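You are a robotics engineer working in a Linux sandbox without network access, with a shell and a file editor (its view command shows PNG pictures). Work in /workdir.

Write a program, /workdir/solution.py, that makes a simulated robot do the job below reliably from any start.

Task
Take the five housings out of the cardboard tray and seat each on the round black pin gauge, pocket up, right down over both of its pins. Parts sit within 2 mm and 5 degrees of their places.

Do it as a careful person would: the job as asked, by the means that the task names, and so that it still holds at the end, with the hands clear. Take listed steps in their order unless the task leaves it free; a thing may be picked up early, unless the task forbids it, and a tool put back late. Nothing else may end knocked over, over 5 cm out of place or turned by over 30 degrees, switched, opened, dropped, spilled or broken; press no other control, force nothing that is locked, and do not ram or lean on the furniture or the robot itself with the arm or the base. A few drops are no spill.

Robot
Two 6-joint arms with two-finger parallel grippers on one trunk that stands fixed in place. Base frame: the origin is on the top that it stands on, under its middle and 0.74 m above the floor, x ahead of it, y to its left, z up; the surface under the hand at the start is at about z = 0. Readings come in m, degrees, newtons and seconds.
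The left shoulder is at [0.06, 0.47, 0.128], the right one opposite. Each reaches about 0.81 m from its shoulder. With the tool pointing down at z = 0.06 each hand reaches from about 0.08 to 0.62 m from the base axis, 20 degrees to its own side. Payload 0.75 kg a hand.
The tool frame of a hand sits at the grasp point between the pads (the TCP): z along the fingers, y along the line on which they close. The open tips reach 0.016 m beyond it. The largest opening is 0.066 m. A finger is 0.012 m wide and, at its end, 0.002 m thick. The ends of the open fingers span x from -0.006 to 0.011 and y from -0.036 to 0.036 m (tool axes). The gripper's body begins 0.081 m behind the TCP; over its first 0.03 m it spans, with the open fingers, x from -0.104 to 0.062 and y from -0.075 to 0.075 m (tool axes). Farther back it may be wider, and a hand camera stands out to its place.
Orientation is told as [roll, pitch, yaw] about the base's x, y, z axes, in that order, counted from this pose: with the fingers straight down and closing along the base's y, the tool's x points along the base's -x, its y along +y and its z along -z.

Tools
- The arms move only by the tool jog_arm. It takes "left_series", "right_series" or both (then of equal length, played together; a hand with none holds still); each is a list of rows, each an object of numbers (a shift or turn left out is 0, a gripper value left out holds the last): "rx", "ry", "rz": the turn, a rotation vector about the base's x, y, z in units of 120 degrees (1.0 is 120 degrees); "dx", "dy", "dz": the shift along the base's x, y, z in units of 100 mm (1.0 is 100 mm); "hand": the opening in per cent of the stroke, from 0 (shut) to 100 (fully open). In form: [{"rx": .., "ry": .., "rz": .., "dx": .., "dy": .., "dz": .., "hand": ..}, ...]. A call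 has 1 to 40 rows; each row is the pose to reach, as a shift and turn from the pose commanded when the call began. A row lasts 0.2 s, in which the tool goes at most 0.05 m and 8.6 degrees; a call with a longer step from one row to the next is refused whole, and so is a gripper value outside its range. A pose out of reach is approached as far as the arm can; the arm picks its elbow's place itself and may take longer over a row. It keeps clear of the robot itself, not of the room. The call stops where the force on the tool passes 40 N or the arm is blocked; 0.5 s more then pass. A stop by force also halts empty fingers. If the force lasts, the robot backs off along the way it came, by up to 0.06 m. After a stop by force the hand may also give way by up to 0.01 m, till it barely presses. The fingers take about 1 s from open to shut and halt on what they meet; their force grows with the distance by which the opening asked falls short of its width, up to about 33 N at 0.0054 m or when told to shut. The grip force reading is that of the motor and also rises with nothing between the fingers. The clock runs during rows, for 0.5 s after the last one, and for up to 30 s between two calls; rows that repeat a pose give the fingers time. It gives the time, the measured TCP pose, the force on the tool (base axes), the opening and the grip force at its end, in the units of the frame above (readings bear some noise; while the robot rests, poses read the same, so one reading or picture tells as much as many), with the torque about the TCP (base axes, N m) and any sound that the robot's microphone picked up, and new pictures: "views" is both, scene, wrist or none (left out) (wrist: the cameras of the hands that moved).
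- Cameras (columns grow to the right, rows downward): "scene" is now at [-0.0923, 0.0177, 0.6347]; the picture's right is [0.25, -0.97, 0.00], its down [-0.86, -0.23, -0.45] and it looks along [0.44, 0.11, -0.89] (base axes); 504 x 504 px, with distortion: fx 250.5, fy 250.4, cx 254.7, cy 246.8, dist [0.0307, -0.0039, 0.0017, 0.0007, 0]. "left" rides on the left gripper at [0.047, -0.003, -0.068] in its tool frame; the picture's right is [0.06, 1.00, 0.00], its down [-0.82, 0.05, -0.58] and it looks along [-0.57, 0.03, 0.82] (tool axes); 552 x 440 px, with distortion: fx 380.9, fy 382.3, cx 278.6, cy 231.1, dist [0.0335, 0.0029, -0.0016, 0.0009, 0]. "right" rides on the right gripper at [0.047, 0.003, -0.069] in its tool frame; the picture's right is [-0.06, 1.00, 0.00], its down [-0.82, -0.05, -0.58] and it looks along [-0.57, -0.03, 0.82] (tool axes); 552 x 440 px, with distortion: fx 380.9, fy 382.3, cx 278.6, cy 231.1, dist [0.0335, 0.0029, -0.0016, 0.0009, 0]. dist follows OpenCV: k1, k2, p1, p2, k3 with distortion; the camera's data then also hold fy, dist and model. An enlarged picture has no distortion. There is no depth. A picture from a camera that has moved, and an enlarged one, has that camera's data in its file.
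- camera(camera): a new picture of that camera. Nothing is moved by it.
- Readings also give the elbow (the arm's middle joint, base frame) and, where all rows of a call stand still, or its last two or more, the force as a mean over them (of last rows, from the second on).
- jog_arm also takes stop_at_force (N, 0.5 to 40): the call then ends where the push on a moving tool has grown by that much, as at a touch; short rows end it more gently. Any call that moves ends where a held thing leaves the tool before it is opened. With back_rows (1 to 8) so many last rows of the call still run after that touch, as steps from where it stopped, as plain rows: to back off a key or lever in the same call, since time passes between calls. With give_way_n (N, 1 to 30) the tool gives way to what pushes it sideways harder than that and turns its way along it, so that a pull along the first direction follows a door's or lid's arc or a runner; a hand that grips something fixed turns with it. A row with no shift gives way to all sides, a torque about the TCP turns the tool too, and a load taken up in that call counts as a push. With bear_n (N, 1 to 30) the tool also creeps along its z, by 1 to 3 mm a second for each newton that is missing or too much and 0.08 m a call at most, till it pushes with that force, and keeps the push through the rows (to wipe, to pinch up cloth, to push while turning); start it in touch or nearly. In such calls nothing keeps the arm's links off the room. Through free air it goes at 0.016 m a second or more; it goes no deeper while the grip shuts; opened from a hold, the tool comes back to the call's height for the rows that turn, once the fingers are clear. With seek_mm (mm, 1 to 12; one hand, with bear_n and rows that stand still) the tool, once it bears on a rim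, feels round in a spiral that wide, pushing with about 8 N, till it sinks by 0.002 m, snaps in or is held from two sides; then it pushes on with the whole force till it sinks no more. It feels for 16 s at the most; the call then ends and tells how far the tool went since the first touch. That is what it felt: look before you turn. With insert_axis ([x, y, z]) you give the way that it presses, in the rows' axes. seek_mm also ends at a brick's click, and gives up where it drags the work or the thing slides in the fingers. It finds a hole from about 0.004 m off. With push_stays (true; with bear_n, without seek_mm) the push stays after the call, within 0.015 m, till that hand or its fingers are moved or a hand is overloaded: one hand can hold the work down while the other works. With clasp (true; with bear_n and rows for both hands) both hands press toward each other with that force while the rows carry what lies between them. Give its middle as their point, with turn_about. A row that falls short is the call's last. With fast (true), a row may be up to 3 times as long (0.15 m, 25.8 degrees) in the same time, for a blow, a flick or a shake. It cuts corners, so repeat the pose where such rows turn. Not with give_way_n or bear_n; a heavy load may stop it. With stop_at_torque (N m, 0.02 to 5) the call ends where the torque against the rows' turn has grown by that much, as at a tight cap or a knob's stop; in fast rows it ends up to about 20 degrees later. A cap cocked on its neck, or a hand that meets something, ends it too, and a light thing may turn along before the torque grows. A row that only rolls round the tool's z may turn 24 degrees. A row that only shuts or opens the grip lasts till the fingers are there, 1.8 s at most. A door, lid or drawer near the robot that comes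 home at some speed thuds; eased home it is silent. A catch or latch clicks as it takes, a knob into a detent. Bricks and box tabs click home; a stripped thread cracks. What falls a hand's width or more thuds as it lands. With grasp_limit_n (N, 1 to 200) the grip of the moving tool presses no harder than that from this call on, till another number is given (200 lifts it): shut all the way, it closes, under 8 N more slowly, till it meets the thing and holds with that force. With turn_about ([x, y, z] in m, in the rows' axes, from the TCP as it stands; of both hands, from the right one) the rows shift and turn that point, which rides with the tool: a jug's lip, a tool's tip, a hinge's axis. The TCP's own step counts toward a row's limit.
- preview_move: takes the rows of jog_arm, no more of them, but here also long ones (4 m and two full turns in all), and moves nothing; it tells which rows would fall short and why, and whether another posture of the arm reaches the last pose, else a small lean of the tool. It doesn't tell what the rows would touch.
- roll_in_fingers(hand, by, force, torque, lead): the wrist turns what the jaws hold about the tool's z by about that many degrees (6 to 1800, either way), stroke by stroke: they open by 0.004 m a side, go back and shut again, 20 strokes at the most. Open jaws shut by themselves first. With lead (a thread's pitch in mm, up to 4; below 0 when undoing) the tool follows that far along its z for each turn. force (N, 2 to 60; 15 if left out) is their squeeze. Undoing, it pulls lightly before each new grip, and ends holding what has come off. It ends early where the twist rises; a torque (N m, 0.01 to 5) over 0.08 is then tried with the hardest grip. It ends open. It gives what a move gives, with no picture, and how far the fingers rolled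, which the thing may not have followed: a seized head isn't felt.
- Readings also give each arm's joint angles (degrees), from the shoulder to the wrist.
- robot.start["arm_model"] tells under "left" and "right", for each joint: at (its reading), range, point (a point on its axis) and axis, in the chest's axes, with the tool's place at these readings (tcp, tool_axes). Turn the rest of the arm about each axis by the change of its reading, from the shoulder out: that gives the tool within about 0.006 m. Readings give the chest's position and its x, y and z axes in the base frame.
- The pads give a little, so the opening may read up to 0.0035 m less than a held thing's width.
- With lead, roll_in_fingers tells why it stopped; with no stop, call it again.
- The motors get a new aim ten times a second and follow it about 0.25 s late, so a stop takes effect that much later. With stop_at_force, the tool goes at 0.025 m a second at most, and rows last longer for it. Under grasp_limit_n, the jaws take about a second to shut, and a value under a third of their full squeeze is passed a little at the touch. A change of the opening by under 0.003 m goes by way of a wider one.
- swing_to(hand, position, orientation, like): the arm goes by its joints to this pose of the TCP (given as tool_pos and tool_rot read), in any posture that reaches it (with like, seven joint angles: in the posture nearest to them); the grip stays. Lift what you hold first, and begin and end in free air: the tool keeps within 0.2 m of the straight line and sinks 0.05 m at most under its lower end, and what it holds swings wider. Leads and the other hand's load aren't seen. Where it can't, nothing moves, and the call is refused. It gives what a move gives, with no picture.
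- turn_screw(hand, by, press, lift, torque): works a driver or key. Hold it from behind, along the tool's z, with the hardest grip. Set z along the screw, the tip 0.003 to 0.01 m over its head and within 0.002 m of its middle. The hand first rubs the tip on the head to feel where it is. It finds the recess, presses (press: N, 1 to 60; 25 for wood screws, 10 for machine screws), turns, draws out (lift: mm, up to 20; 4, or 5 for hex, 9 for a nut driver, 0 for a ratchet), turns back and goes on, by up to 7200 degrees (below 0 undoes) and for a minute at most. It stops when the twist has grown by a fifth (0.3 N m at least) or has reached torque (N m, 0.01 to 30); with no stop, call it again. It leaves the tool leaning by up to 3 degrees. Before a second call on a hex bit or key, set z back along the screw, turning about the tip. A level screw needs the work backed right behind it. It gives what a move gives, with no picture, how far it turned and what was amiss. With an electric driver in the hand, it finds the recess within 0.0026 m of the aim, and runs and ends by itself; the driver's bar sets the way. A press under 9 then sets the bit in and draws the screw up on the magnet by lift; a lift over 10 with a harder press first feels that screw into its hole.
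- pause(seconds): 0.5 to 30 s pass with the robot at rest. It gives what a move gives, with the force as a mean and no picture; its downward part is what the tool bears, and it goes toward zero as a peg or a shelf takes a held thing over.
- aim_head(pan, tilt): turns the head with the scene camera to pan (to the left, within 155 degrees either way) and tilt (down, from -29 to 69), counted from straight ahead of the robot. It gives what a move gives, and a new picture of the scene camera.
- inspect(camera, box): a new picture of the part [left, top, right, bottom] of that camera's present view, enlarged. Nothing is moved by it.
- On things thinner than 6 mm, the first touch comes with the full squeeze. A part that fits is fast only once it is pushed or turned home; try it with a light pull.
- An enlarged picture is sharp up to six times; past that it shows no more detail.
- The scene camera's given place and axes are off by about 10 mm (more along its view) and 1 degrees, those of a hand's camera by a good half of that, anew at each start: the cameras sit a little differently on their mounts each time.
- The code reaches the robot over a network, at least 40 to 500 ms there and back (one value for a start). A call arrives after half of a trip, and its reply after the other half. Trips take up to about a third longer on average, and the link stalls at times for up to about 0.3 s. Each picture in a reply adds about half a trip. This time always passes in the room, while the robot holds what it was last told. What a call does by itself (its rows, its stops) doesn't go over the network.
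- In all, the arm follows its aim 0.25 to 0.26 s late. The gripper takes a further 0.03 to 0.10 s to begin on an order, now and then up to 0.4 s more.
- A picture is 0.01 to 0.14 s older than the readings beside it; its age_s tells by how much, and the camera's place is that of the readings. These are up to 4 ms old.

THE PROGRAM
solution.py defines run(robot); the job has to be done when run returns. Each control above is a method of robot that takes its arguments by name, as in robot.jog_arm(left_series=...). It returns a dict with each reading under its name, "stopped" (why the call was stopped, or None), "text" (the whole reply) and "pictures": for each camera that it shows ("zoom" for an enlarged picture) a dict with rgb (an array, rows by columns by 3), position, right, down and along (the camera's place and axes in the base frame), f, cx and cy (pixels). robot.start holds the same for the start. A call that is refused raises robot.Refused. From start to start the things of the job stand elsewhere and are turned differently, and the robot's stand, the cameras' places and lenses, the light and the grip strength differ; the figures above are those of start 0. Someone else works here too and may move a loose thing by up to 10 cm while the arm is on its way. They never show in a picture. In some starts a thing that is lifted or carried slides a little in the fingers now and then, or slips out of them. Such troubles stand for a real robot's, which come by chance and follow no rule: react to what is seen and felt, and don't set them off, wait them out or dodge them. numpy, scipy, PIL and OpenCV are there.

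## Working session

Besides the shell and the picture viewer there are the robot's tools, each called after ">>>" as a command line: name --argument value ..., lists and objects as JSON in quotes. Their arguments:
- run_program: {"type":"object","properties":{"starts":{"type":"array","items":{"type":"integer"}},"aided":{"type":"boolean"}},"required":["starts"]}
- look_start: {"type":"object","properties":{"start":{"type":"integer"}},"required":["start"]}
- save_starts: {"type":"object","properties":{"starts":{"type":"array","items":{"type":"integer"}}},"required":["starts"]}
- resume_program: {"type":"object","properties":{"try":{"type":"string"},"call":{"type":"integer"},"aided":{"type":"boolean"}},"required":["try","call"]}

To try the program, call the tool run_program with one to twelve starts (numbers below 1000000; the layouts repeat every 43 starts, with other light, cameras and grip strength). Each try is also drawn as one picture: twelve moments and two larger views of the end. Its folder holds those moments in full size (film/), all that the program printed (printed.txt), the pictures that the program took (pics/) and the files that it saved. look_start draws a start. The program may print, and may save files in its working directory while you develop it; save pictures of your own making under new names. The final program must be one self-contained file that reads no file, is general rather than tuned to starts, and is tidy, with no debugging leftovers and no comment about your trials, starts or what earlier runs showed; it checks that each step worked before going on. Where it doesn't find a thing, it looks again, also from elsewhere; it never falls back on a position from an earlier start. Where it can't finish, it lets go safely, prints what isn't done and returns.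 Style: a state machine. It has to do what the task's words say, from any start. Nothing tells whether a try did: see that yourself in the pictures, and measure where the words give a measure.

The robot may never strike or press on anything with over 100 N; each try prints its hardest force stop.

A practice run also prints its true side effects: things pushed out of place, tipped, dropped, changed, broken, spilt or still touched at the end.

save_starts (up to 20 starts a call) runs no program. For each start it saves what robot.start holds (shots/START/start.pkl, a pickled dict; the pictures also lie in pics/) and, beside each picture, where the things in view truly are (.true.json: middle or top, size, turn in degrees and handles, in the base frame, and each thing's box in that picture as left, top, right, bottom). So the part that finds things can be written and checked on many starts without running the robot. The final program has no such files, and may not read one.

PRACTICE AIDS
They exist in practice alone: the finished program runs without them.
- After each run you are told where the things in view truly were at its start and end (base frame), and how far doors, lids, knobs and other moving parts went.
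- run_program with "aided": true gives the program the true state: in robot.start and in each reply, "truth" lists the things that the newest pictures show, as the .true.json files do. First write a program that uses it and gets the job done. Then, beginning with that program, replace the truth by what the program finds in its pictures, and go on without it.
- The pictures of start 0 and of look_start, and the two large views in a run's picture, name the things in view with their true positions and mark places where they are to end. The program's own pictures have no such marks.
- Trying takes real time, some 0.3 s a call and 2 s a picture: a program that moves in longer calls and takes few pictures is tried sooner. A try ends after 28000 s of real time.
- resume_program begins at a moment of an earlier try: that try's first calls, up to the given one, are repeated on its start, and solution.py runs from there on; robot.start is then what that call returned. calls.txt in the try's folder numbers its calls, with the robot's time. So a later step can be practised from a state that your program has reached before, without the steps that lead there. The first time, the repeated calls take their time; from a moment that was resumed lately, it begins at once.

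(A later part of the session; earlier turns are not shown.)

```bash
cd /workdir && cat src/b_vision.py
```

```text
# ---------------------------------------------------------------- pictures

def sample(image, pixels):
    """Bilinear samples of an image; zero outside it."""
    flat = np.clip(np.asarray(pixels, np.float32).reshape(-1, 2), -1e4, 1e4)
    count = len(flat)
    padded = np.pad(flat, ((0, -count % 1024), (0, 0))).reshape(-1, 1024, 2)
    values = cv2.remap(image, padded, None, cv2.INTER_LINEAR, borderMode=cv2.BORDER_CONSTANT)
    return values.reshape(-1, *image.shape[2:])[:count].reshape(np.shape(pixels)[:-1] + image.shape[2:])


def direction_field(image, blur, faint=0.02):
    """Edge directions as doubled-angle vectors, near unit length on any distinct edge."""
    smooth = np.log(cv2.GaussianBlur(image.astype(np.float32), (0, 0), blur) + 15)
    slope = cv2.Sobel(smooth, cv2.CV_32F, 1, 0) / 8 + 1j * cv2.Sobel(smooth, cv2.CV_32F, 0, 1) / 8
    doubled = (slope ** 2).sum(2)
    doubled /= np.abs(doubled) + faint ** 2
    return np.dstack([doubled.real, doubled.imag]).astype(np.float32)


def doubled_angles(normals):
    return np.c_[normals[:, 0] ** 2 - normals[:, 1] ** 2, 2 * normals[:, 0] * normals[:, 1]]


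def distinctness(strength):
    return np.clip((strength - 0.02) / 0.06, 0, 1)


def camera_pose(picture):
    return frame_from_axes([picture["right"], picture["down"], picture["along"]], picture["position"])


def peaks(score, reach, least):
    """Indices of the local maxima of an array, best first."""
    found = np.argwhere((score == ndimage.maximum_filter(score, reach)) & (score > least))
    return found[np.argsort(-score[tuple(found.T)])]


class View:
    """A picture together with the believed pose of its camera."""

    def __init__(self, picture, pose):
        self.rgb = picture["rgb"]
        self.pose = pose
        self.focal = np.array([picture["f"], picture.get("fy", picture["f"])], float)
        self.centre = np.array([picture["cx"], picture["cy"]], float)
        self.distortion = np.array(picture.get("dist", np.zeros(5)), float)
        self.size = np.array(self.rgb.shape[1::-1])
        self.smooth = cv2.GaussianBlur(self.rgb.astype(np.float32), (0, 0), 0.7)
        self.clear = np.zeros(self.rgb.shape[:2], np.float32)
        self.clear[3:-3, 3:-3] = 1
        self.field = direction_field(self.rgb, 1.0, min(0.03, 0.01 + 0.0002 * np.median(self.rgb)))

    @property
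    def eye(self):
        return self.pose[:3, 3]

    def project(self, points):
        local = (np.asarray(points, float) - self.eye) @ self.pose[:3, :3]
        x, y = np.moveaxis(np.clip(local[..., :2] / np.maximum(local[..., 2:], 1e-3), -2, 2), -1, 0)
        k1, k2, p1, p2, k3 = self.distortion
        r = x * x + y * y
        gain = 1 + r * (k1 + r * (k2 + r * k3))
        bent = [x * gain + 2 * p1 * x * y + p2 * (r + 2 * x * x), y * gain + p1 * (r + 2 * y * y) + 2 * p2 * x * y]
        return np.stack(bent, -1) * self.focal + self.centre

    def pixels_per_metre(self, point):
        return self.focal[0] / max((point - self.eye) @ self.pose[:3, 2], 0.02)

    def shows(self, pixels):
        return sample(self.clear, pixels) > 0.99

    def hide(self, points, margin=3):
        """Leave out the part of the picture that the hull of these points covers."""
        points = np.linspace(points[:, None], points[None], 40).reshape(-1, 3)
        local = place(inverse(self.pose), points)
        ahead = np.abs(local[:, :2]).max(1) < 1.5 * local[:, 2]
        if ahead.any():
            hull = cv2.convexHull(np.round(self.project(points[ahead])).astype(np.int32))
            cv2.fillConvexPoly(self.clear, hull, 0)
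            cv2.polylines(self.clear, [hull], True, 0, 2 * margin)

    def plan(self, low, high, height, step):
        """The level plane at this height seen from above: places, colours and what is in view."""
        xs, ys = (np.arange(a, b, step) for a, b in zip(low, high))
        points = grid(xs, ys, [height]).reshape(len(xs), len(ys), 3)
        shrink = self.pixels_per_metre(points[len(xs) // 2, len(ys) // 2]) * step
        image = cv2.GaussianBlur(self.rgb.astype(np.float32), (0, 0), max(0.3, 0.4 * shrink))
        pixels = self.project(points)
        return points, sample(image, pixels), self.shows(pixels)


# ---------------------------------------------------------------- edge models

def leeway(shift, height, tilt, turn):
    """How far a thing may be from an expected pose, in its own axes; the angles are in degrees."""
    return np.array([shift, shift, height, tilt * DEG, tilt * DEG, turn * DEG])


class Outline:
    """Points on a thing's edges, with tangents, and the names of the parts they lie on.

    sense is +1 where the picture is darker to the tangent's right, -1 where it is brighter,
    and 0 where it may be either.
    """

    def __init__(self, pieces, facing=None):
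        self.pieces, self.facing = pieces, facing
        self.points = np.vstack([piece[1] for piece in pieces])
        self.tangents = np.vstack([piece[2] for piece in pieces])
        self.parts = np.concatenate([[piece[0]] * len(piece[1]) for piece in pieces])
        self.sense = np.concatenate([[piece[3]] * len(piece[1]) for piece in pieces])

    def only(self, *parts):
        return Outline([piece for piece in self.pieces if piece[0] in parts], self.facing)

    def on(self, *parts):
        return np.isin(self.parts, parts)

    def faces(self, view, pose):
        """Which points the thing itself does not hide."""
        return self.facing(self, place(inverse(pose), view.eye)) if self.facing else np.ones(len(self.points), bool)

    def project(self, view, pose):
        """Pixels, unit normals and visibility of the points."""
        pixels = view.project(place(pose, self.points))
        along = view.project(place(pose, self.points + 1e-4 * self.tangents)) - pixels
        along /= np.linalg.norm(along, axis=1, keepdims=True) + 1e-12
        return pixels, np.c_[-along[:, 1], along[:, 0]], view.shows(pixels) & self.faces(view, pose)

    def agreement(self, view, pose):
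        """How well the picture's edges run along each point that shows, from -1 to 1."""
        pixels, normals, shown = self.project(view, pose)
        return (sample(view.field, pixels) * doubled_angles(normals)).sum(1)[shown]

    def quality(self, view, pose, least_share=0.3):
        """Mean agreement, lessened where less than this share of the points shows."""
        values = self.agreement(view, pose)
        return values.sum() / max(len(values), least_share * len(self.points))

    def slopes(self, view, pose, pixels, normals):
        """How the points move along their normals as the thing shifts and turns."""
        nudged = np.array([place(pose @ frame(nudge[:3], nudge[3:]), self.points) for nudge in np.eye(6) * 1e-5])
        return ((view.project(nudged) - pixels) * normals).sum(2).T * 1e5

    def edges_across(self, view, pixels, normals, reach):
        """The edges on each point's normal, in half pixels: their offsets and their strengths."""
        steps = np.arange(-reach - 1, reach + 1.1, 0.5)
        profile = sample(view.smooth, pixels[:, None] + normals[:, None] * steps[:, None])
        slope = (profile[:, :-2] - profile[:, 2:]) / (profile.mean((1, 2), keepdims=True) + 20)
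        strength = np.linalg.norm(slope, axis=2)
        before, top, after = strength[:, :-2], strength[:, 1:-1], strength[:, 2:]
        peak = (top > before) & (top >= after) & (slope[:, 1:-1].sum(2) * self.sense[:, None] >= 0)
        return steps[2:-2] + 0.25 * np.clip((before - after) / np.minimum(before - 2 * top + after, -1e-9), -1, 1), top * peak

    def slide(self, view, pose, reach):
        """The pose, shifted in its own plane by up to reach, at which the edges agree best."""
        pixels, normals, _ = self.project(view, pose)
        chosen = self.faces(view, pose)
        steps = span(reach, max(reach / 20, 1.2 / view.pixels_per_metre(pose[:3, 3])))
        shifts = grid(steps, steps, [0])
        moves = view.project(place(pose, shifts)) - view.project(pose[:3, 3])
        field = sample(view.field * view.clear[..., None], pixels[chosen] + moves[:, None])
        return pose @ frame(shifts[(field * doubled_angles(normals[chosen])).sum((1, 2)).argmax()])

    def explore(self, view, pose, slack):
        """The best of many fits begun around a pose, as a single one may catch on a parallel edge."""
        pixels, normals, shown = self.project(view, pose)
        if not shown.any():
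            return pose
        spread = 0.001 * view.pixels_per_metre(pose[:3, 3])
        reach = int(5 * spread) + 4
        offsets, strength = self.edges_across(view, pixels, normals, reach)
        places = pixels[:, None] + normals[:, None] * offsets[..., None]
        along = (sample(view.field, places) * doubled_angles(normals)[:, None]).sum(2)
        edges = (distinctness(strength) * np.maximum(along, 0) * view.shows(places))[shown]
        slopes = self.slopes(view, pose, pixels, normals)[shown]
        normal, stiffness = slopes.T @ slopes, np.diag(slack ** -2.0)
        scatter = np.linalg.cholesky(np.linalg.inv(stiffness + normal / (len(edges) * spread ** 2)))
        changes = np.vstack([np.zeros(6), np.random.default_rng(0).standard_normal((200, 6)) @ scatter.T])
        solver = np.linalg.inv(normal + 10 * stiffness)

        def read(table):
            columns = np.round(2 * (changes @ slopes.T + reach)).astype(int)
            return table[np.arange(len(table)), np.clip(columns, 0, 4 * reach)]

        for width in (0.35 * spread + 0.8, 0.9):
            hills = ndimage.gaussian_filter1d(edges, 2 * width, axis=1) * 5 * width
            pull = np.gradient(hills, 0.5, axis=1) * width ** 2
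            for _ in range(10):
                changes += (2 * read(pull) @ slopes - 10 * changes @ stiffness) @ solver
        best = changes[(read(hills).mean(1) - 0.01 * ((changes / slack) ** 2).sum(1)).argmax()]
        return pose @ frame(best[:3], best[3:])

    def fit(self, view, pose, reaches, slack):
        """Refine a pose by the edges within each of these reaches, in pixels, in turn."""
        start, change, stiffness = pose, np.zeros(6), slack ** -2.0
        for reach in reaches:
            pixels, normals, shown = self.project(view, pose)
            offsets, strength = self.edges_across(view, pixels, normals, np.ceil(reach))
            best = np.arange(len(pixels)), (np.sqrt(strength) * np.exp(-(offsets / reach) ** 2)).argmax(1)
            gaps, weight = offsets[best], shown * distinctness(strength[best]) / max(1.0, reach / 2) ** 2
            slopes, step = self.slopes(view, pose, pixels, normals), np.zeros(6)
            for scale in reach * np.array([0.6, 0.4, 0.25, 0.2, 0.2]):
                trust = weight / (1 + ((gaps - slopes @ step) / scale) ** 2)
                normal = slopes.T @ (slopes * trust[:, None]) + np.diag(stiffness)
                step = np.linalg.solve(normal, slopes.T @ (gaps * trust) - stiffness * change)
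            change = change + step
            pose = start @ frame(change[:3], change[3:])
        return pose


def arc(part, centre, radius, count, gaps=(), sense=0):
    degrees = (np.arange(count) + 0.5) * 360 / count
    for low, high in gaps:
        degrees = degrees[(degrees - low) % 360 > high - low]
    cos, sin, zero = np.cos(degrees * DEG), np.sin(degrees * DEG), 0 * degrees
    return part, np.asarray(centre) + radius * np.c_[cos, sin, zero], np.c_[-sin, cos, zero], sense


def line(part, start, end, count, sense=0):
    start, end = np.array(start), np.array(end)
    tangent = (end - start) / np.linalg.norm(end - start)
    return part, np.linspace(start, end, count), np.tile(tangent, (count, 1)), sense


def outward_facing(outline, eye):
    """Cosine between the line of sight and each point's level outward normal."""
    sight = eye - outline.points
    outward = np.cross(outline.tangents, (0, 0, 1))
    return (sight * outward).sum(1) / np.linalg.norm(sight, axis=1)


def housing_facing(outline, eye):
    points, sight = outline.points, eye - outline.points

    def radius_at(height):
        crossing = points + sight * ((height - points[:, 2]) / sight[:, 2])[:, None]
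        return np.hypot(crossing[:, 0], crossing[:, 1])

    shown = ~outline.on("step", "floor", "boss", "hole") | (radius_at(HOUSING_HEIGHT) < POCKET_RADIUS - 0.0008)
    shown &= ~outline.on("foot") | (outward_facing(outline, eye) > 0.12)
    return shown & ~(outline.on("floor") & (radius_at(0.0082) < 0.0085))


def gauge_facing(outline, eye):
    facing = outward_facing(outline, eye)
    return np.select([outline.on("foot"), outline.on("edge")], [facing > 0.1, facing < -0.05], True)


def tray_facing(outline, eye):
    return ~outline.on("foot") | (outward_facing(outline, eye) > 0.1)


def housing_outline():
    top, ear = (0, 0, HOUSING_HEIGHT), (EAR_OFFSET, 0, HOUSING_HEIGHT + 0.0001)
    return Outline([
        arc("rim", top, BODY_RADIUS, 110, [NOTCH, (-16, 16)]),
        arc("pocket", top, POCKET_RADIUS, 100, [NOTCH], sense=-1),
        arc("foot", (0, 0, 0.0003), BODY_RADIUS, 70, [(-35, 35)]),
        arc("step", (0, 0, STEP_HEIGHT), STEP_RADIUS, 50, [(139, 160), (240, 261)]),
        arc("floor", (0, 0, 0.00278), 0.01257, 40),
        arc("boss", (0, 0, 0.00822), 0.00778, 36),
        arc("boss", (0, 0, 0.00822), 0.00517, 36),
        arc("ear", ear, EAR_RADIUS, 40, [(130, 230)]),
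        arc("ear", ear, 0.00431, 30),
        *(arc("hole", hole, 0.00123, 12, sense=-1) for hole in SCREW_HOLES),
    ], housing_facing)


def gauge_marks():
    """Middles of the bright spots: bore pin tops, ear pin tops and screw heads."""
    rings = [(STATION_RADIUS, BORE_PIN_HEIGHT, 0), (STATION_RADIUS - EAR_OFFSET, EAR_PIN_HEIGHT, 0), (SCREW_RADIUS, 0.001, 0.5)]
    return np.array([[place(level_frame((0, 0, 0), (k + phase) * 2 * np.pi / COUNT), (radius, 0, height))
                      for k in range(COUNT)] for radius, height, phase in rings])


def gauge_outline():
    pieces = [arc("edge", (0, 0, -0.0006), PLATE_RADIUS, 120), arc("foot", (0, 0, -PLATE_HEIGHT), PLATE_RADIUS, 120)]
    for bore_pin, ear_pin, screw in zip(*GAUGE_MARKS):
        pieces += [arc("pin", bore_pin, 0.0029, 16, sense=1), arc("pin", ear_pin, 0.0023, 14, sense=1),
                   arc("screw", screw, 0.00405, 28, sense=1)]
    return Outline(pieces, gauge_facing)


def tray_outline():
    corners = TRAY_OUTER * [(1, -1), (1, 1), (-1, 1), (-1, -1)]
    pieces = []
    for start, end, top in zip(corners, np.roll(corners, -1, 0), (0.0495, 0.0455) * 2):
        start, end = start + 0.04 * (end - start), end + 0.04 * (start - end)
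        count = int(np.linalg.norm(end - start) / 0.008)
        pieces += [line("rim", (*start, top), (*end, top), count), line("foot", (*start, 0), (*end, 0), count)]
    return Outline(pieces, tray_facing)


def finger_outline(opening):
    """The fingers' silhouette as the hand camera sees it, in the grip frame."""
    inner = opening / 2 - 0.00013
    top, top_way = np.array([0.005, inner + 0.00135, 0]), np.array([0.199, 0.434, -1])
    low, low_way = np.array([-0.00494, inner, 0]), np.array([-0.358, 0.097, -1])
    sides = [(top + 0.024 * top_way, top + 0.003 * top_way, 16), ((0.003, inner, 0), (-0.003, inner, 0), 10),
             (low + 0.003 * low_way, low + 0.04 * low_way, 18)]
    return Outline([line("finger", np.multiply(start, (1, side, 1)), np.multiply(end, (1, side, 1)), count, -side)
                    for side in (-1, 1) for start, end, count in sides])


def finger_corners(opening, side, length=0.06):
    """Corners of one finger's wedge in the grip frame."""
    inner = opening / 2
    tip = grid([-0.005, 0.005], [inner, inner + 0.002], [0])
    root = grid([-0.005 - 0.36 * length, 0.005 + 0.22 * length], [inner + 0.09 * length, inner + 0.002 + 0.42 * length], [-length])
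    return np.vstack([tip, root]) * (1, side, 1)


GAUGE_MARKS = gauge_marks()
HOUSING, GAUGE, TRAY = housing_outline(), gauge_outline(), tray_outline()
RINGS, HEADING_MARKS = HOUSING.only("rim", "pocket", "foot", "step", "floor", "boss"), HOUSING.only("ear", "hole")
PINS = GAUGE.only("pin", "screw")
BODY_HULL = np.vstack([arc("", (0, 0, z), BODY_RADIUS, 24)[1] for z in (0, HOUSING_HEIGHT)])
EAR_HULL = np.vstack([arc("", (x, 0, z), EAR_RADIUS, 12)[1] for z in (0, HOUSING_HEIGHT) for x in (0.024, EAR_OFFSET)])


def hide_housing(view, pose):
    view.hide(place(pose, BODY_HULL))
    view.hide(place(pose, EAR_HULL))


# ---------------------------------------------------------------- finding things

GOOD_FIT = 0.5


def find_fingers(view, grip, opening):
    """The grip frame's pose, searched near where it is expected, and the fit's quality."""
    outline = finger_outline(opening)
    _, normals, _ = outline.project(view, grip)
    across = 3 * normals * outline.sense[:, None]
    brightness = np.log(view.smooth.max(2) + 10)
    shift = np.zeros(3)
    for steps in (span(0.021, 0.0015), span(0.0015, 0.0005)):
        shifts = shift + grid(steps, steps, steps)
        pixels = view.project(place(grip, outline.points + shifts[:, None]))
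        contrast = sample(brightness, pixels - across) - sample(brightness, pixels + across)
        shift = shifts[np.clip(contrast, -0.5, 0.5).mean(1).argmax()]
    pose = outline.fit(view, grip @ frame(shift), (4, 3, 2, 2), leeway(0.01, 0.01, 0.23, 0.23))
    return pose, outline.quality(view, pose)


def ring_scores(field, radii):
    """At each pixel, how well circles of these radii about it follow the picture's edges."""
    half = int(max(radii)) + 3
    down, right = np.mgrid[-half:half + 1, -half:half + 1]
    weight = sum(np.exp(-((np.hypot(down, right) - radius) / 0.8) ** 2) for radius in radii)
    doubled = np.exp(2j * np.arctan2(down, right)) * weight / weight.sum()
    return sum(cv2.filter2D(field[..., k], -1, kernel.astype(np.float32), borderType=cv2.BORDER_CONSTANT)
               for k, kernel in enumerate((doubled.real, doubled.imag)))


def find_rims(view, low, high, floor, scales, step, least):
    """Level poses, best first, at which a housing's rim may lie."""
    points, image, seen = view.plan(low, high, floor + HOUSING_HEIGHT, step)
    field = direction_field(image, 0.8, 0.03) * ndimage.binary_erosion(seen, iterations=2)[..., None]
    scores = np.stack([ring_scores(field, np.array([BODY_RADIUS, POCKET_RADIUS]) * scale / step) for scale in scales])
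    reach = int(0.006 / step) | 1
    return [frame(view.eye + (points[row, column] - view.eye) / scales[k] - (0, 0, HOUSING_HEIGHT))
            for k, row, column in peaks(scores, (3, reach, reach), least)]


@dataclass
class Sighting:
    pose: np.ndarray
    quality: float


def best_of(*sightings):
    return max(sightings, key=lambda seen: seen.quality)


def heading_score(view, pose):
    """How much the ear and the screw holes speak for this heading, or against it; 0 if hidden."""
    return (HEADING_MARKS.agreement(view, pose) - 0.3).sum() / len(HEADING_MARKS.points)


def measure_housing(view, pose, slack):
    """Fit a housing that is within this leeway of a pose."""
    pose = RINGS.explore(view, RINGS.slide(view, pose, slack[0]), slack)
    if RINGS.quality(view, pose) > 0.3:
        turned = [pose @ level_frame((0, 0, 0), yaw) for yaw in sorted(span(slack[5], 2 * DEG), key=abs)]
        pose = HOUSING.fit(view, max(turned, key=lambda option: heading_score(view, option)), (2.5, 2, 1.5, 1.5), slack)
    return Sighting(pose, HOUSING.quality(view, pose, 0.45) + min(heading_score(view, pose), 0))


def find_housings(view, low, high, floor, scales, slack, tries=14):
    """The housings in a region of the picture, best first."""
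    found = []
    for rim in find_rims(view, low, high, floor, scales, 0.001, 0.2)[:tries]:
        if not any(seen.quality > 0.7 and spacing(seen.pose, rim) < 0.035 for seen in found):
            found.append(measure_housing(view, rim, slack))
    return distinct(found)


def distinct(sightings):
    """The good sightings, best first, one for each place."""
    kept = []
    for seen in sorted(sightings, key=lambda seen: -seen.quality):
        if seen.quality > GOOD_FIT and all(spacing(seen.pose, other.pose) > 0.035 for other in kept):
            kept.append(seen)
    return kept


def find_discs(view, low, high):
    """Places, best first, of dark discs of the gauge's size."""
    step = 0.003
    points, image, seen = view.plan(low, high, PLATE_HEIGHT, step)
    field = direction_field(image, 1.0, 0.04) * seen[..., None]
    rings = np.max([ring_scores(field, [PLATE_RADIUS * scale / step]) for scale in (0.95, 0.975, 1, 1.025, 1.05)], 0)
    brightness = np.log(image.mean(2) + 10)
    dark = cv2.blur(brightness, (45, 45)) < np.median(brightness[seen])
    return [points[row, column] for row, column in peaks(rings * dark, 31, 0.3)]


def spot_image(view, point):
    """Small spots that are brighter than their surroundings, as the pin tops and screws are."""
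    size = int(0.012 * view.pixels_per_metre(point)) | 1
    brightness = np.log(view.smooth.min(2) + 15)
    kernel = cv2.getStructuringElement(cv2.MORPH_ELLIPSE, (size, size))
    return np.clip(cv2.morphologyEx(brightness, cv2.MORPH_TOPHAT, kernel) - 0.15, 0, 0.4) * view.clear


def find_gauge(view, pose, shift, turn):
    """The gauge, searched by its pins and screws within this shift and turn of a pose."""
    marks = GAUGE_MARKS.reshape(-1, 3)
    spots = spot_image(view, pose[:3, 3])
    scale = view.pixels_per_metre(pose[:3, 3])
    sight = pose[:3, 3] - view.eye
    sight /= np.linalg.norm(sight)
    step = 0.003
    blurred = np.sqrt(cv2.GaussianBlur(spots, (0, 0), 0.8 * step * scale))
    shifts = grid(span(shift, step), span(shift, step), [0])
    depth = np.linalg.norm(pose[:3, 3] - view.eye)
    options = []
    for yaw, stretch in grid(span(turn, 2 * DEG), span(0.12, 0.03)):
        turned = moved(pose, sight * depth * stretch, (0, 0, yaw))
        scores = sample(blurred, view.project(place(turned, marks) + shifts[:, None])).sum(1)
        options.append((scores.max(), moved(turned, shifts[scores.argmax()])))
    options.sort(key=lambda option: -option[0])
    return best_of(*(measure_gauge(view, option, 0.004) for _, option in options[:4]))


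def measure_gauge(view, pose, reach=0.002):
    """Fit the gauge whose pose is about known."""
    first = max(2.0, reach * view.pixels_per_metre(pose[:3, 3]))
    pose = GAUGE.fit(view, pose, np.geomspace(first, 1.5, 7), leeway(0.02, 0.02, 6, 6))
    return Sighting(pose, PINS.quality(view, pose, 0.17))


def find_tray(view, low, high):
    """The tray, found by its brown inside."""
    points, image, seen = view.plan(low, high, TRAY_HEIGHT, 0.003)
    warmth = np.log(image[..., 0] + 10) - np.log(image[..., 2] + 10)
    warmth = cv2.GaussianBlur(warmth, (0, 0), 1.0) * seen
    usual, warmest = np.percentile(warmth[seen], [60, 98.5])
    labels, count = ndimage.label(ndimage.binary_opening(warmth > usual + 0.6 * (warmest - usual)))
    if not count:
        return None
    inside = points[labels == np.bincount(labels[labels > 0]).argmax()][:, :2]
    centre, sides, degrees = cv2.minAreaRect(inside.astype(np.float32))
    rough = level_frame((*centre, 0), (degrees + 90 * (sides[0] > sides[1])) * DEG)
    options = [rough @ frame((x, y, 0)) for x, y in grid(span(0.012, 0.004), span(0.036, 0.004))]
    options.sort(key=lambda option: -TRAY.quality(view, option))
    fits = [TRAY.fit(view, option, (3, 2, 2, 1.5), leeway(0.02, 0.0005, 0.17, 6)) for option in options[:3]]
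    return best_of(*(Sighting(pose, TRAY.quality(view, pose)) for pose in fits))
```

```bash
cd /workdir && cat src/c_arm.py src/d_bench.py
```

```text
# ---------------------------------------------------------------- arms

class Trouble(Exception):
    """A step did not work."""


JOINTS = [0, 1, 3, 4, 5, 6]
TOOL_IN_GRIP = frame(-TIP_IN_TOOL)


class Chain:
    """An arm's kinematics, from its joint angles to the grip frame."""

    def __init__(self, start, side):
        model = start["arm_model"][side]
        chest = frame_from_axes(start["chest axes"], start["chest position"])
        self.home = np.radians(model["at"])[JOINTS]
        self.pivots = place(chest, model["point"])[JOINTS]
        self.axes = np.array(model["axis"])[JOINTS] @ chest[:3, :3].T
        self.axes /= np.linalg.norm(self.axes, axis=1, keepdims=True)
        self.home_pose = chest @ frame_from_axes(model["tool_axes"], model["tcp"]) @ frame(TIP_IN_TOOL)
        self.shoulder = self.pivots[1]
        self.wrist = place(inverse(self.home_pose), self.pivots[4])
        self.length = sum(np.linalg.norm(self.pivots[a] - self.pivots[b]) for a, b in ((1, 2), (2, 4)))

    def forward(self, joints):
        """The grip's pose and its Jacobian."""
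        pose, axes, pivots = np.eye(4), [], []
        for axis, pivot, angle in zip(self.axes, self.pivots, joints - self.home):
            axes.append(pose[:3, :3] @ axis)
            pivots.append(place(pose, pivot))
            link = frame(turn=axis * angle)
            link[:3, 3] = pivot - link[:3, :3] @ pivot
            pose = pose @ link
        pose = pose @ self.home_pose
        return pose, np.hstack([np.cross(axes, pose[:3, 3] - pivots), axes]).T

    def pose(self, joints):
        return self.forward(joints)[0]

    def bearing(self, point):
        return np.arctan2(point[1] - self.shoulder[1], point[0] - self.shoulder[0])

    def twist(self, goal):
        """About how far the wrist is rolled at this pose."""
        return wrap(self.bearing(place(goal, self.wrist)) - yaw_of(goal @ POINTING_DOWN))

    def reserve(self, goal):
        """Length to spare before the arm is stretched, folded or twisted too far."""
        span = place(goal, self.wrist) - self.shoulder
        return min(self.length - 0.02 - np.linalg.norm(span), np.hypot(*span[:2]) - 0.11,
                   0.1 * (162 * DEG - abs(self.twist(goal))))

    def solve(self, goal, joints=None):
        """The joint angles, near the given ones or else with the elbow up, that reach the goal."""
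        if joints is None:
            sense = np.sign(self.axes[0, 2])
            joints = np.array([sense * self.bearing(place(goal, self.wrist)), 0.2, 1.4, 0, 1.55, sense * self.twist(goal)])
        for _ in range(40):
            pose, jacobian = self.forward(joints)
            error = difference(goal, pose)
            if np.abs(error).max() < 1e-6:
                return joints
            step = np.linalg.solve(jacobian.T @ jacobian + 1e-6 * np.eye(6), jacobian.T @ error)
            joints = joints + step * min(1.0, 0.4 / np.abs(step).max())
        raise Trouble("a pose is out of reach")


class Arm:
    """One arm with its gripper and hand camera.

    Friction leaves each joint behind its aim, so the aim leads by a learnt amount: a sag, plus
    a drag in the way of travel. The readings also differ from the true pose; that bias, in the
    joints and as a shift, is corrected whenever the hand camera sees a thing whose pose is known.
    """

    BIAS_SPREAD = np.r_[np.radians([1, 1, 1, 3, 3, 3]), 0.015, 0.015, 0.005]
    SCATTER = 0.09 * DEG
    WEIGHTS = np.array([1, 1, 0.5, 0.04, 0.04, 0.04])

    def __init__(self, robot, side):
        self.robot, self.side = robot, side
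        self.chain = Chain(robot.start, side)
        self.sag = np.radians([0, -1.0, -0.4, 0, 0.05, 0])
        self.drag = np.radians([0.15, 0.92, 0.42, 0.15, 0.2, 0.17])
        self.bias = np.zeros(9)
        self.aim = None
        self.read(robot.start)
        self.lens = inverse(self.pose) @ camera_pose(robot.start["pictures"][side])
        self.calibrated = False

    @property
    def pose(self):
        """Where the grip is believed to be."""
        return moved(self.chain.pose(self.joints + self.bias[:6]), self.bias[6:])

    def joints_for(self, goal, near=None):
        seed = None if near is None else near + self.bias[:6]
        return self.chain.solve(moved(goal, -self.bias[6:]), seed) - self.bias[:6]

    def read(self, reply):
        joints = np.radians(reply[f"{self.side}_joint angles"])[JOINTS]
        pose, jacobian = self.chain.forward(joints)
        tool = (pose @ TOOL_IN_GRIP)[:3, 3]
        slopes = jacobian[:3] + np.cross(jacobian[3:].T, tool - pose[:3, 3]).T
        gap = np.array(reply[f"{self.side}_tool_pos"]) - tool
        self.joints = joints + slopes.T @ np.linalg.solve(slopes @ slopes.T + 0.01 * np.eye(3), gap)
        self.opening = reply[f"{self.side}_gripper_width"]
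        if reply["stopped"]:
            self.aim = None
            raise Trouble(f"the {self.side} arm stopped: {reply['stopped']}")

    def swing(self, joints):
        """Go by the joints, after which the aim is known exactly."""
        tool = self.chain.pose(joints) @ TOOL_IN_GRIP
        angles = Rotation.from_matrix((tool @ POINTING_DOWN)[:3, :3]).as_euler("xyz", degrees=True)
        like = np.degrees(np.insert(joints, 2, 0))
        self.aim = None
        self.read(self.robot.swing_to(hand=self.side, position=tool[:3, 3].tolist(), orientation=angles.tolist(), like=like.tolist()))
        self.aim = joints

    def play(self, aims):
        """Send aims for the joints as rows."""
        for first in range(0, len(aims), 40):
            origin, rows = self.chain.pose(self.aim) @ TOOL_IN_GRIP, []
            for aim in aims[first:first + 40]:
                change = difference(self.chain.pose(aim) @ TOOL_IN_GRIP, origin) / np.repeat([0.1, 120 * DEG], 3)
                rows.append(dict(zip(("dx", "dy", "dz", "rx", "ry", "rz"), change.tolist())))
            reply = self.robot.jog_arm(**{f"{self.side}_series": rows})
            self.aim = aim
            self.read(reply)

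    def follow(self, path, learn):
        """Lead the joints along a path of readings, then leave them without a pull."""
        path = np.vstack([self.joints, path])
        ways = np.clip(np.diff(path, axis=0) / (0.02 * DEG), -1, 1)
        aims = list(path + self.sag + np.vstack([ways[0], ways]) * self.drag)
        self.play(aims + [aims[-1]] * 3 + [path[-1] + self.sag])
        if learn:
            lag = np.clip(path[-1] - self.joints, -0.5 * DEG, 0.5 * DEG) * np.abs(ways[-1])
            self.sag += 0.2 * lag
            self.drag = np.maximum(self.drag + 0.15 * lag * ways[-1], 0.05 * DEG)

    def glide(self, goal, stride=0.02, learn=True):
        """Go in a straight line."""
        start, first, last = self.pose, self.joints, self.joints_for(goal)
        count = int(max(np.linalg.norm(goal[:3, 3] - start[:3, 3]) / stride, np.abs(last - first).max() / (5 * DEG))) + 1
        path = []
        for share in np.arange(1, count + 1) / count:
            joints = first + share * (last - first)
            pose = self.chain.pose(joints + self.bias[:6])
            pose[:3, 3] = start[:3, 3] + share * (goal[:3, 3] - start[:3, 3])
            path.append(self.joints_for(pose, joints))
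        self.follow(path, learn)

    def nudge(self, goal, learn=True):
        """A short, fine move. Each joint that moves adds its scatter, so only useful ones do."""
        slopes = self.chain.forward(self.joints + self.bias[:6])[1] * self.WEIGHTS[:, None]
        error = difference(goal, self.pose) * self.WEIGHTS
        options = []
        for used in grid(*[(0, 1)] * 6):
            step = np.linalg.pinv(slopes * used) @ error * used
            options.append((np.sum((slopes @ step - error) ** 2) + np.sum((slopes * used * self.SCATTER) ** 2), step))
        step = min(options, key=lambda option: option[0])[1]
        if step.any():
            count = int(np.linalg.norm(slopes @ step) / 0.003) + 1
            self.follow([self.joints + step * (k + 1) / count for k in range(count)], learn)
        return step.any()

    def settle(self, goal, tries=3):
        """Go to a nearby pose as exactly as the joints allow."""
        if np.abs(difference(goal, self.pose) * self.WEIGHTS).max() > 0.005:
            self.glide(goal, 0.008)
        for _ in range(tries):
            if not self.nudge(goal):
                break

    def relax(self):
        """Stop pushing on whatever the hand has met."""
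        self.play([self.joints + self.sag] * 2)

    def regain(self):
        """After a stop the aim is not known: go straight up, and take a new one in free air."""
        if self.aim is None:
            self.read(self.robot.jog_arm(**{f"{self.side}_series": [{"dz": 0.08 * row} for row in range(1, 7)]}))
            self.swing(self.joints + self.sag)

    def set_opening(self, opening):
        rows = [{"hand": float(np.clip(100 * opening / STROKE, 0, 100))}] * 3
        self.read(self.robot.jog_arm(**{f"{self.side}_series": rows}))

    def look(self):
        """A picture of the hand camera, without the fingers."""
        picture = self.robot.camera(camera=self.side)["pictures"][self.side]
        view = View(picture, self.pose @ self.lens)
        for side in (-1, 1):
            view.hide(place(self.pose, finger_corners(self.opening, side)))
        return view

    def calibrate(self):
        """Learn how the camera sits, from the fingers in its picture."""
        picture = self.robot.camera(camera=self.side)["pictures"][self.side]
        grip, quality = find_fingers(View(picture, self.lens), np.eye(4), self.opening)
        if quality < 0.6:
            raise Trouble(f"the {self.side} camera does not show the fingers")
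        self.lens, self.calibrated = inverse(grip) @ self.lens, True

    def correct(self, seen, actual):
        """Take in that a thing just seen at one pose is actually at another."""
        goal = actual @ inverse(seen) @ self.pose
        for _ in range(4):
            jacobian = self.chain.forward(self.joints + self.bias[:6])[1]
            slopes = np.hstack([jacobian, np.eye(6, 3)]) * self.BIAS_SPREAD
            self.bias += self.BIAS_SPREAD * (np.linalg.pinv(slopes) @ difference(goal, self.pose))


# ---------------------------------------------------------------- the bench

TABLE_LOW, TABLE_HIGH = np.array([-0.05, -0.65]), np.array([0.75, 0.7])


class Head:
    """The head camera. Its mounting is corrected so that the gauge's plate lies level at its height."""

    def __init__(self, robot):
        self.robot = robot
        self.aims = itertools.cycle([(0, 62), (20, 58), (-20, 58), (0, 52)])
        self.mounting = np.eye(4)
        self.told = self.wide = None

    def turn(self):
        """Face the bench, each time from another direction."""
        pan, tilt = next(self.aims)
        self.robot.aim_head(pan=pan, tilt=tilt)

    def overview(self):
        picture = self.robot.camera(camera="scene")["pictures"]["scene"]
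        self.told = camera_pose(picture)
        self.wide = View(picture, self.told @ self.mounting)
        return self.wide

    def enlarge(self, centre, half):
        """An enlarged picture of the square about a place on the bench."""
        pixels = self.wide.project(grid([-half, half], [-half, half], [0, 0.03]) + (centre[0], centre[1], 0))
        low = np.clip(pixels.min(0), 0, self.wide.size - 30)
        high = np.clip(pixels.max(0), low + 30, self.wide.size)
        picture = self.robot.inspect(camera="scene", box=[int(value) for value in (*low, *high)])["pictures"]["zoom"]
        return View(picture, self.wide.pose @ inverse(self.told) @ camera_pose(picture))

    def level_by(self, gauge):
        """Correct the camera by a sighting of the gauge, and give the gauge's corrected pose."""
        change = levelling(gauge, self.wide.eye, PLATE_HEIGHT)
        self.wide.pose = change @ self.wide.pose
        self.mounting = inverse(self.told) @ self.wide.pose
        return change @ gauge


def levelling(pose, pivot, height):
    """The turn about a pivot, and the lift, that make a pose level at this height."""
    axis = np.cross(pose[:3, 2], (0, 0, 1))
    turn = axis * tilt_of(pose) / max(np.linalg.norm(axis), 1e-9)
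    change = frame(pivot, turn) @ frame(-pivot)
    return raised(change, height - (change @ pose)[2, 3])


def box_distance(points, half):
    """Signed level distance of points from a box about the origin."""
    beyond = np.abs(points[..., :2]) - half
    return np.linalg.norm(np.maximum(beyond, 0), axis=-1) + np.minimum(beyond.max(-1), 0)


class Bench:
    """What is known of the things on the bench."""

    MAP_STEP = 0.005

    def __init__(self, shoulders):
        self.gauge = self.tray = self.clutter = None
        self.loose = []
        self.placed = {}
        self.failed_grasps = []
        self.posts = [((0, 0), 0.03, 1.0), ((0, 0), 0.045, 0.03)]
        self.posts += [(shoulder[:2], radius, top) for shoulder in shoulders for radius, top in ((0.08, 0.2), (0.115, 0.04))]

    def station(self, number):
        return self.gauge @ station(number)

    def free_stations(self):
        return [number for number in range(COUNT) if number not in self.placed]

    def housings(self):
        return self.loose + list(self.placed.values())

    def forget(self, housing):
        self.loose = [pose for pose in self.loose if pose is not housing]

    def on_gauge(self, point):
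        return np.linalg.norm(point[:2] - self.gauge[:2, 3]) < PLATE_RADIUS

    def in_tray(self, point):
        return box_distance(place(inverse(self.tray), point), TRAY_OUTER) < 0

    def floor_at(self, point):
        return TRAY_FLOOR * self.in_tray(point)

    def hide_walls(self, view):
        """Leave out what the tray's walls may cover of a housing."""
        for axis, sign in grid([0, 1], [-1, 1]):
            spans = [(-half, half) for half in TRAY_OUTER]
            spans[axis] = (sign * TRAY_INNER[axis], sign * TRAY_OUTER[axis])
            view.hide(place(self.tray, grid(*spans, [TRAY_FLOOR + HOUSING_HEIGHT, TRAY_HEIGHT])), 2)

    def map_clutter(self, view):
        """Map the distance to whatever differs from the bench's colour and is not a known thing."""
        view.hide(place(self.tray, grid(*np.outer(TRAY_OUTER + 0.006, (-1, 1)), [0, TRAY_HEIGHT])), 2)
        view.hide(place(self.gauge, np.vstack([arc("", (0, 0, z), PLATE_RADIUS + 0.005, 24)[1] for z in (-PLATE_HEIGHT, 0.005)])), 2)
        for pose in self.housings():
            hide_housing(view, pose)
        points, image, seen = view.plan(TABLE_LOW, TABLE_HIGH, 0, self.MAP_STEP)
        tint = np.diff(np.log(image + 5), axis=2)
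        near = seen & (np.linalg.norm(points[..., :2] - self.gauge[:2, 3], axis=2) < PLATE_RADIUS + 0.06)
        usual = np.median(tint[near], 0)
        foreign = seen & (np.linalg.norm(tint - usual, axis=2) > 0.55 * np.linalg.norm(usual))
        foreign &= points[..., 0] > 0.06
        foreign = ndimage.binary_opening(foreign, iterations=2)
        self.clutter = (ndimage.distance_transform_edt(~foreign) - ndimage.distance_transform_edt(foreign)) * self.MAP_STEP

    def obstacles(self, points, centre, ignore):
        """Level distances of points from each thing, with its top, on centre's side of the tray's walls."""
        in_tray = place(inverse(self.tray), points)
        walls = -box_distance(in_tray, TRAY_INNER) if self.in_tray(centre) else box_distance(in_tray, TRAY_OUTER)
        if self.on_gauge(centre):
            posts = self.posts + [(pin[:2], 0.005, pin[2]) for pin in place(self.gauge, np.vstack(GAUGE_MARKS[:2]))]
        else:
            posts = self.posts + [(self.gauge[:2, 3], PLATE_RADIUS, PLATE_HEIGHT)]
        for pose in self.housings():
            if pose is not ignore:
                top = pose[2, 3] + HOUSING_HEIGHT
                posts += [(pose[:2, 3], BODY_RADIUS, top), (place(pose, (EAR_OFFSET, 0, 0))[:2], EAR_RADIUS, top)]
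        distances = [np.linalg.norm(points[:, :2] - middle, axis=1) - radius for middle, radius, _ in posts]
        return np.array([walls] + distances), np.array([TRAY_HEIGHT] + [top for _, _, top in posts])

    def clearance(self, points, centre, ignore=None):
        """How far each point stays from all things as it comes down from above."""
        distances, tops = self.obstacles(points, centre, ignore)
        above = points[:, 2] - tops[:, None]
        gaps = np.where(above > 0, np.hypot(np.maximum(distances, 0), above), distances)
        cells = ((points[:, :2] - TABLE_LOW) / self.MAP_STEP).T
        clutter = ndimage.map_coordinates(self.clutter, cells, order=1, mode="nearest")
        return np.minimum(gaps.min(0), clutter + 0.2 * points[:, 2])

    def highest_between(self, start, end):
        """The top of what a carried housing passes on its way."""
        way = np.linspace(start[:3, 3], end[:3, 3], 60)
        in_tray = place(inverse(self.tray), way)
        over_wall = (box_distance(in_tray, TRAY_OUTER) < 0.07) & (box_distance(in_tray, TRAY_INNER) > -0.07)
        return TRAY_HEIGHT if over_wall.any() else PLATE_HEIGHT + HOUSING_HEIGHT
```

```bash
cd /workdir && cat src/e_plan.py
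```

```text
# ---------------------------------------------------------------- planning

def gripper_points(opening):
    """Points on the fingers and on the gripper's body, in the grip frame."""
    fingers = [(x, side * y, -up) for up in (0, 0.007, 0.014, 0.022, 0.032, 0.044, 0.052, 0.065) for side in (-1, 1)
               for x in (-0.005 - 0.36 * up, 0, 0.005 + 0.22 * up) for y in (opening / 2, opening / 2 + 0.002 + 0.43 * up)]
    body = np.vstack([grid([-0.045, 0, 0.035], [-0.075, 0.075], [-0.097, -0.13]),
                      grid([-0.108, 0.058], [-0.035, 0, 0.035], [-0.1, -0.17])])
    return np.array(fingers), body


class Grasp:
    """A way to hold a housing: across its diameter, or pinched by its rim."""

    def __init__(self, angle, lean, pinch_side=0):
        self.angle, self.lean, self.pinch = angle, lean, bool(pinch_side)
        self.opening = 0.014 if pinch_side else 0.061
        if pinch_side:
            grip = level_frame((0, 0, 0), angle) @ level_frame((0.0235, 0, 0.006), pinch_side * np.pi / 2)
        else:
            grip = level_frame((0, 0, 0.0045), angle)
        self.grip = raised(grip, 0.005 * abs(np.sin(lean))) @ POINTING_DOWN @ frame(turn=(0, lean, 0))
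        self.fingers, self.body = gripper_points(self.opening)

    def holds_at(self, opening):
        """Whether the fingers' opening fits this hold."""
        return 0.0002 < opening < 0.008 if self.pinch else 0.044 < opening < 0.054

    def merit(self, bench, arm, housing, ignore):
        """How much room this hold leaves around a housing at this pose; below zero it is unfit."""
        grip = housing @ self.grip
        reserve = min(arm.chain.reserve(grip), arm.chain.reserve(raised(grip, 0.085)))
        points = place(grip, np.vstack([self.fingers, self.body]))
        failed = any(grasp is self and spacing(pose, housing) < 0.01 for grasp, pose in bench.failed_grasps)
        if reserve < 0 or failed or points[:, 2].min() < place(housing, BODY_HULL)[:, 2].min() + 0.001:
            return -1.0
        gaps = bench.clearance(points, housing[:3, 3], ignore)
        room = min(gaps[:len(self.fingers)].min() - 0.003, 0.4 * (gaps[len(self.fingers):].min() - 0.005))
        if room < 0:
            return room
        ease = 1 - 0.3 * self.pinch - abs(self.lean) - 0.05 * abs(arm.chain.twist(grip))
        return min(room, 0.012) * ease * (0.7 + 10 * min(reserve, 0.03))


LEANS = np.radians([0, -15, 15])
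SEATING_GRASPS = [Grasp(angle * DEG, 0) for angle in (0, -10, 10, -20, 20)]
CARRYING_GRASPS = ([Grasp((angle + half) * DEG, lean) for angle in range(-45, 46, 15) for half in (0, 180) for lean in LEANS]
                   + [Grasp(angle * DEG, lean, side) for angle in (45, 60, 75, 90, 105, 118, 182, 193, 283, 298, 313)
                      for side in (-1, 1) for lean in LEANS])


@dataclass
class Move:
    """One carry of a housing: to a station of the gauge, or else to a spot."""
    arm: Arm
    housing: np.ndarray
    grasp: Grasp
    goal: np.ndarray
    station: int = None
    tries: int = 0


def plan_seating(bench, arm, housing):
    """The move that takes a housing straight to a free station, if there is one."""
    options = []
    for grasp in SEATING_GRASPS:
        taking = grasp.merit(bench, arm, housing, housing)
        for number in bench.free_stations() if taking > 0.002 else ():
            giving = grasp.merit(bench, arm, bench.station(number), housing)
            if giving > 0:
                options.append((taking * (1 - abs(grasp.angle)) + 0.1 * giving, Move(arm, housing, grasp, bench.station(number), number)))
    return max(options, key=lambda option: option[0])[1] if options else None


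def free_spots(bench, arms, housing):
    """Places within reach of these arms, roomiest first."""
    spots = grid(np.arange(0.08, 0.5, 0.01), np.arange(-0.4, 0.4, 0.01), [0])
    stretch = np.max([np.linalg.norm(spots[:, :2] - arm.chain.shoulder[:2], axis=1) for arm in arms], 0)
    inside = bench.in_tray(spots)
    room = np.zeros(len(spots))
    for side in (inside, ~inside):
        if side.any():
            room[side] = bench.clearance(spots[side], spots[side][0], housing)
    score = np.minimum(room, 0.085) - 0.3 * np.maximum(stretch - 0.5, 0) - 0.02 * np.linalg.norm(spots - bench.gauge[:3, 3], axis=1)
    chosen = []
    for k in np.argsort(-score):
        if stretch[k] < 0.55 and room[k] > 0.055 and all(np.linalg.norm(spots[k] - other) > 0.04 for other in chosen):
            chosen.append(spots[k])
    return [(x, y, bench.floor_at((x, y, 0))) for x, y, _ in chosen[:6]]


def choose_spot(bench, arm, grasp, taker, spots, housing):
    """The pose at one of these spots at which the arm can leave a housing for the taker, if there is one."""
    options = []
    for rank, spot in enumerate(spots):
        for yaw in np.arange(0, 360, 15) * DEG:
            goal = level_frame(spot, yaw)
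            merit = min(grasp.merit(bench, arm, goal, housing) * 1.5,
                        *(hold.merit(bench, taker, goal, housing) for hold in SEATING_GRASPS[-2:]))
            if merit > 0.003:
                options.append((merit * (1 - 0.03 * rank), goal))
    return max(options, key=lambda option: option[0])[1] if options else None


def plan_relay(bench, arm, taker, housing):
    """The move that takes a housing to a spot from which the taker can seat it, if there is one."""
    merits = [grasp.merit(bench, arm, housing, housing) for grasp in CARRYING_GRASPS]
    spots = free_spots(bench, (arm, taker), housing)
    for k in np.argsort(merits)[::-1][:5]:
        goal = choose_spot(bench, arm, CARRYING_GRASPS[k], taker, spots, housing) if merits[k] > 0 else None
        if goal is not None:
            return Move(arm, housing, CARRYING_GRASPS[k], goal)
    return None
```

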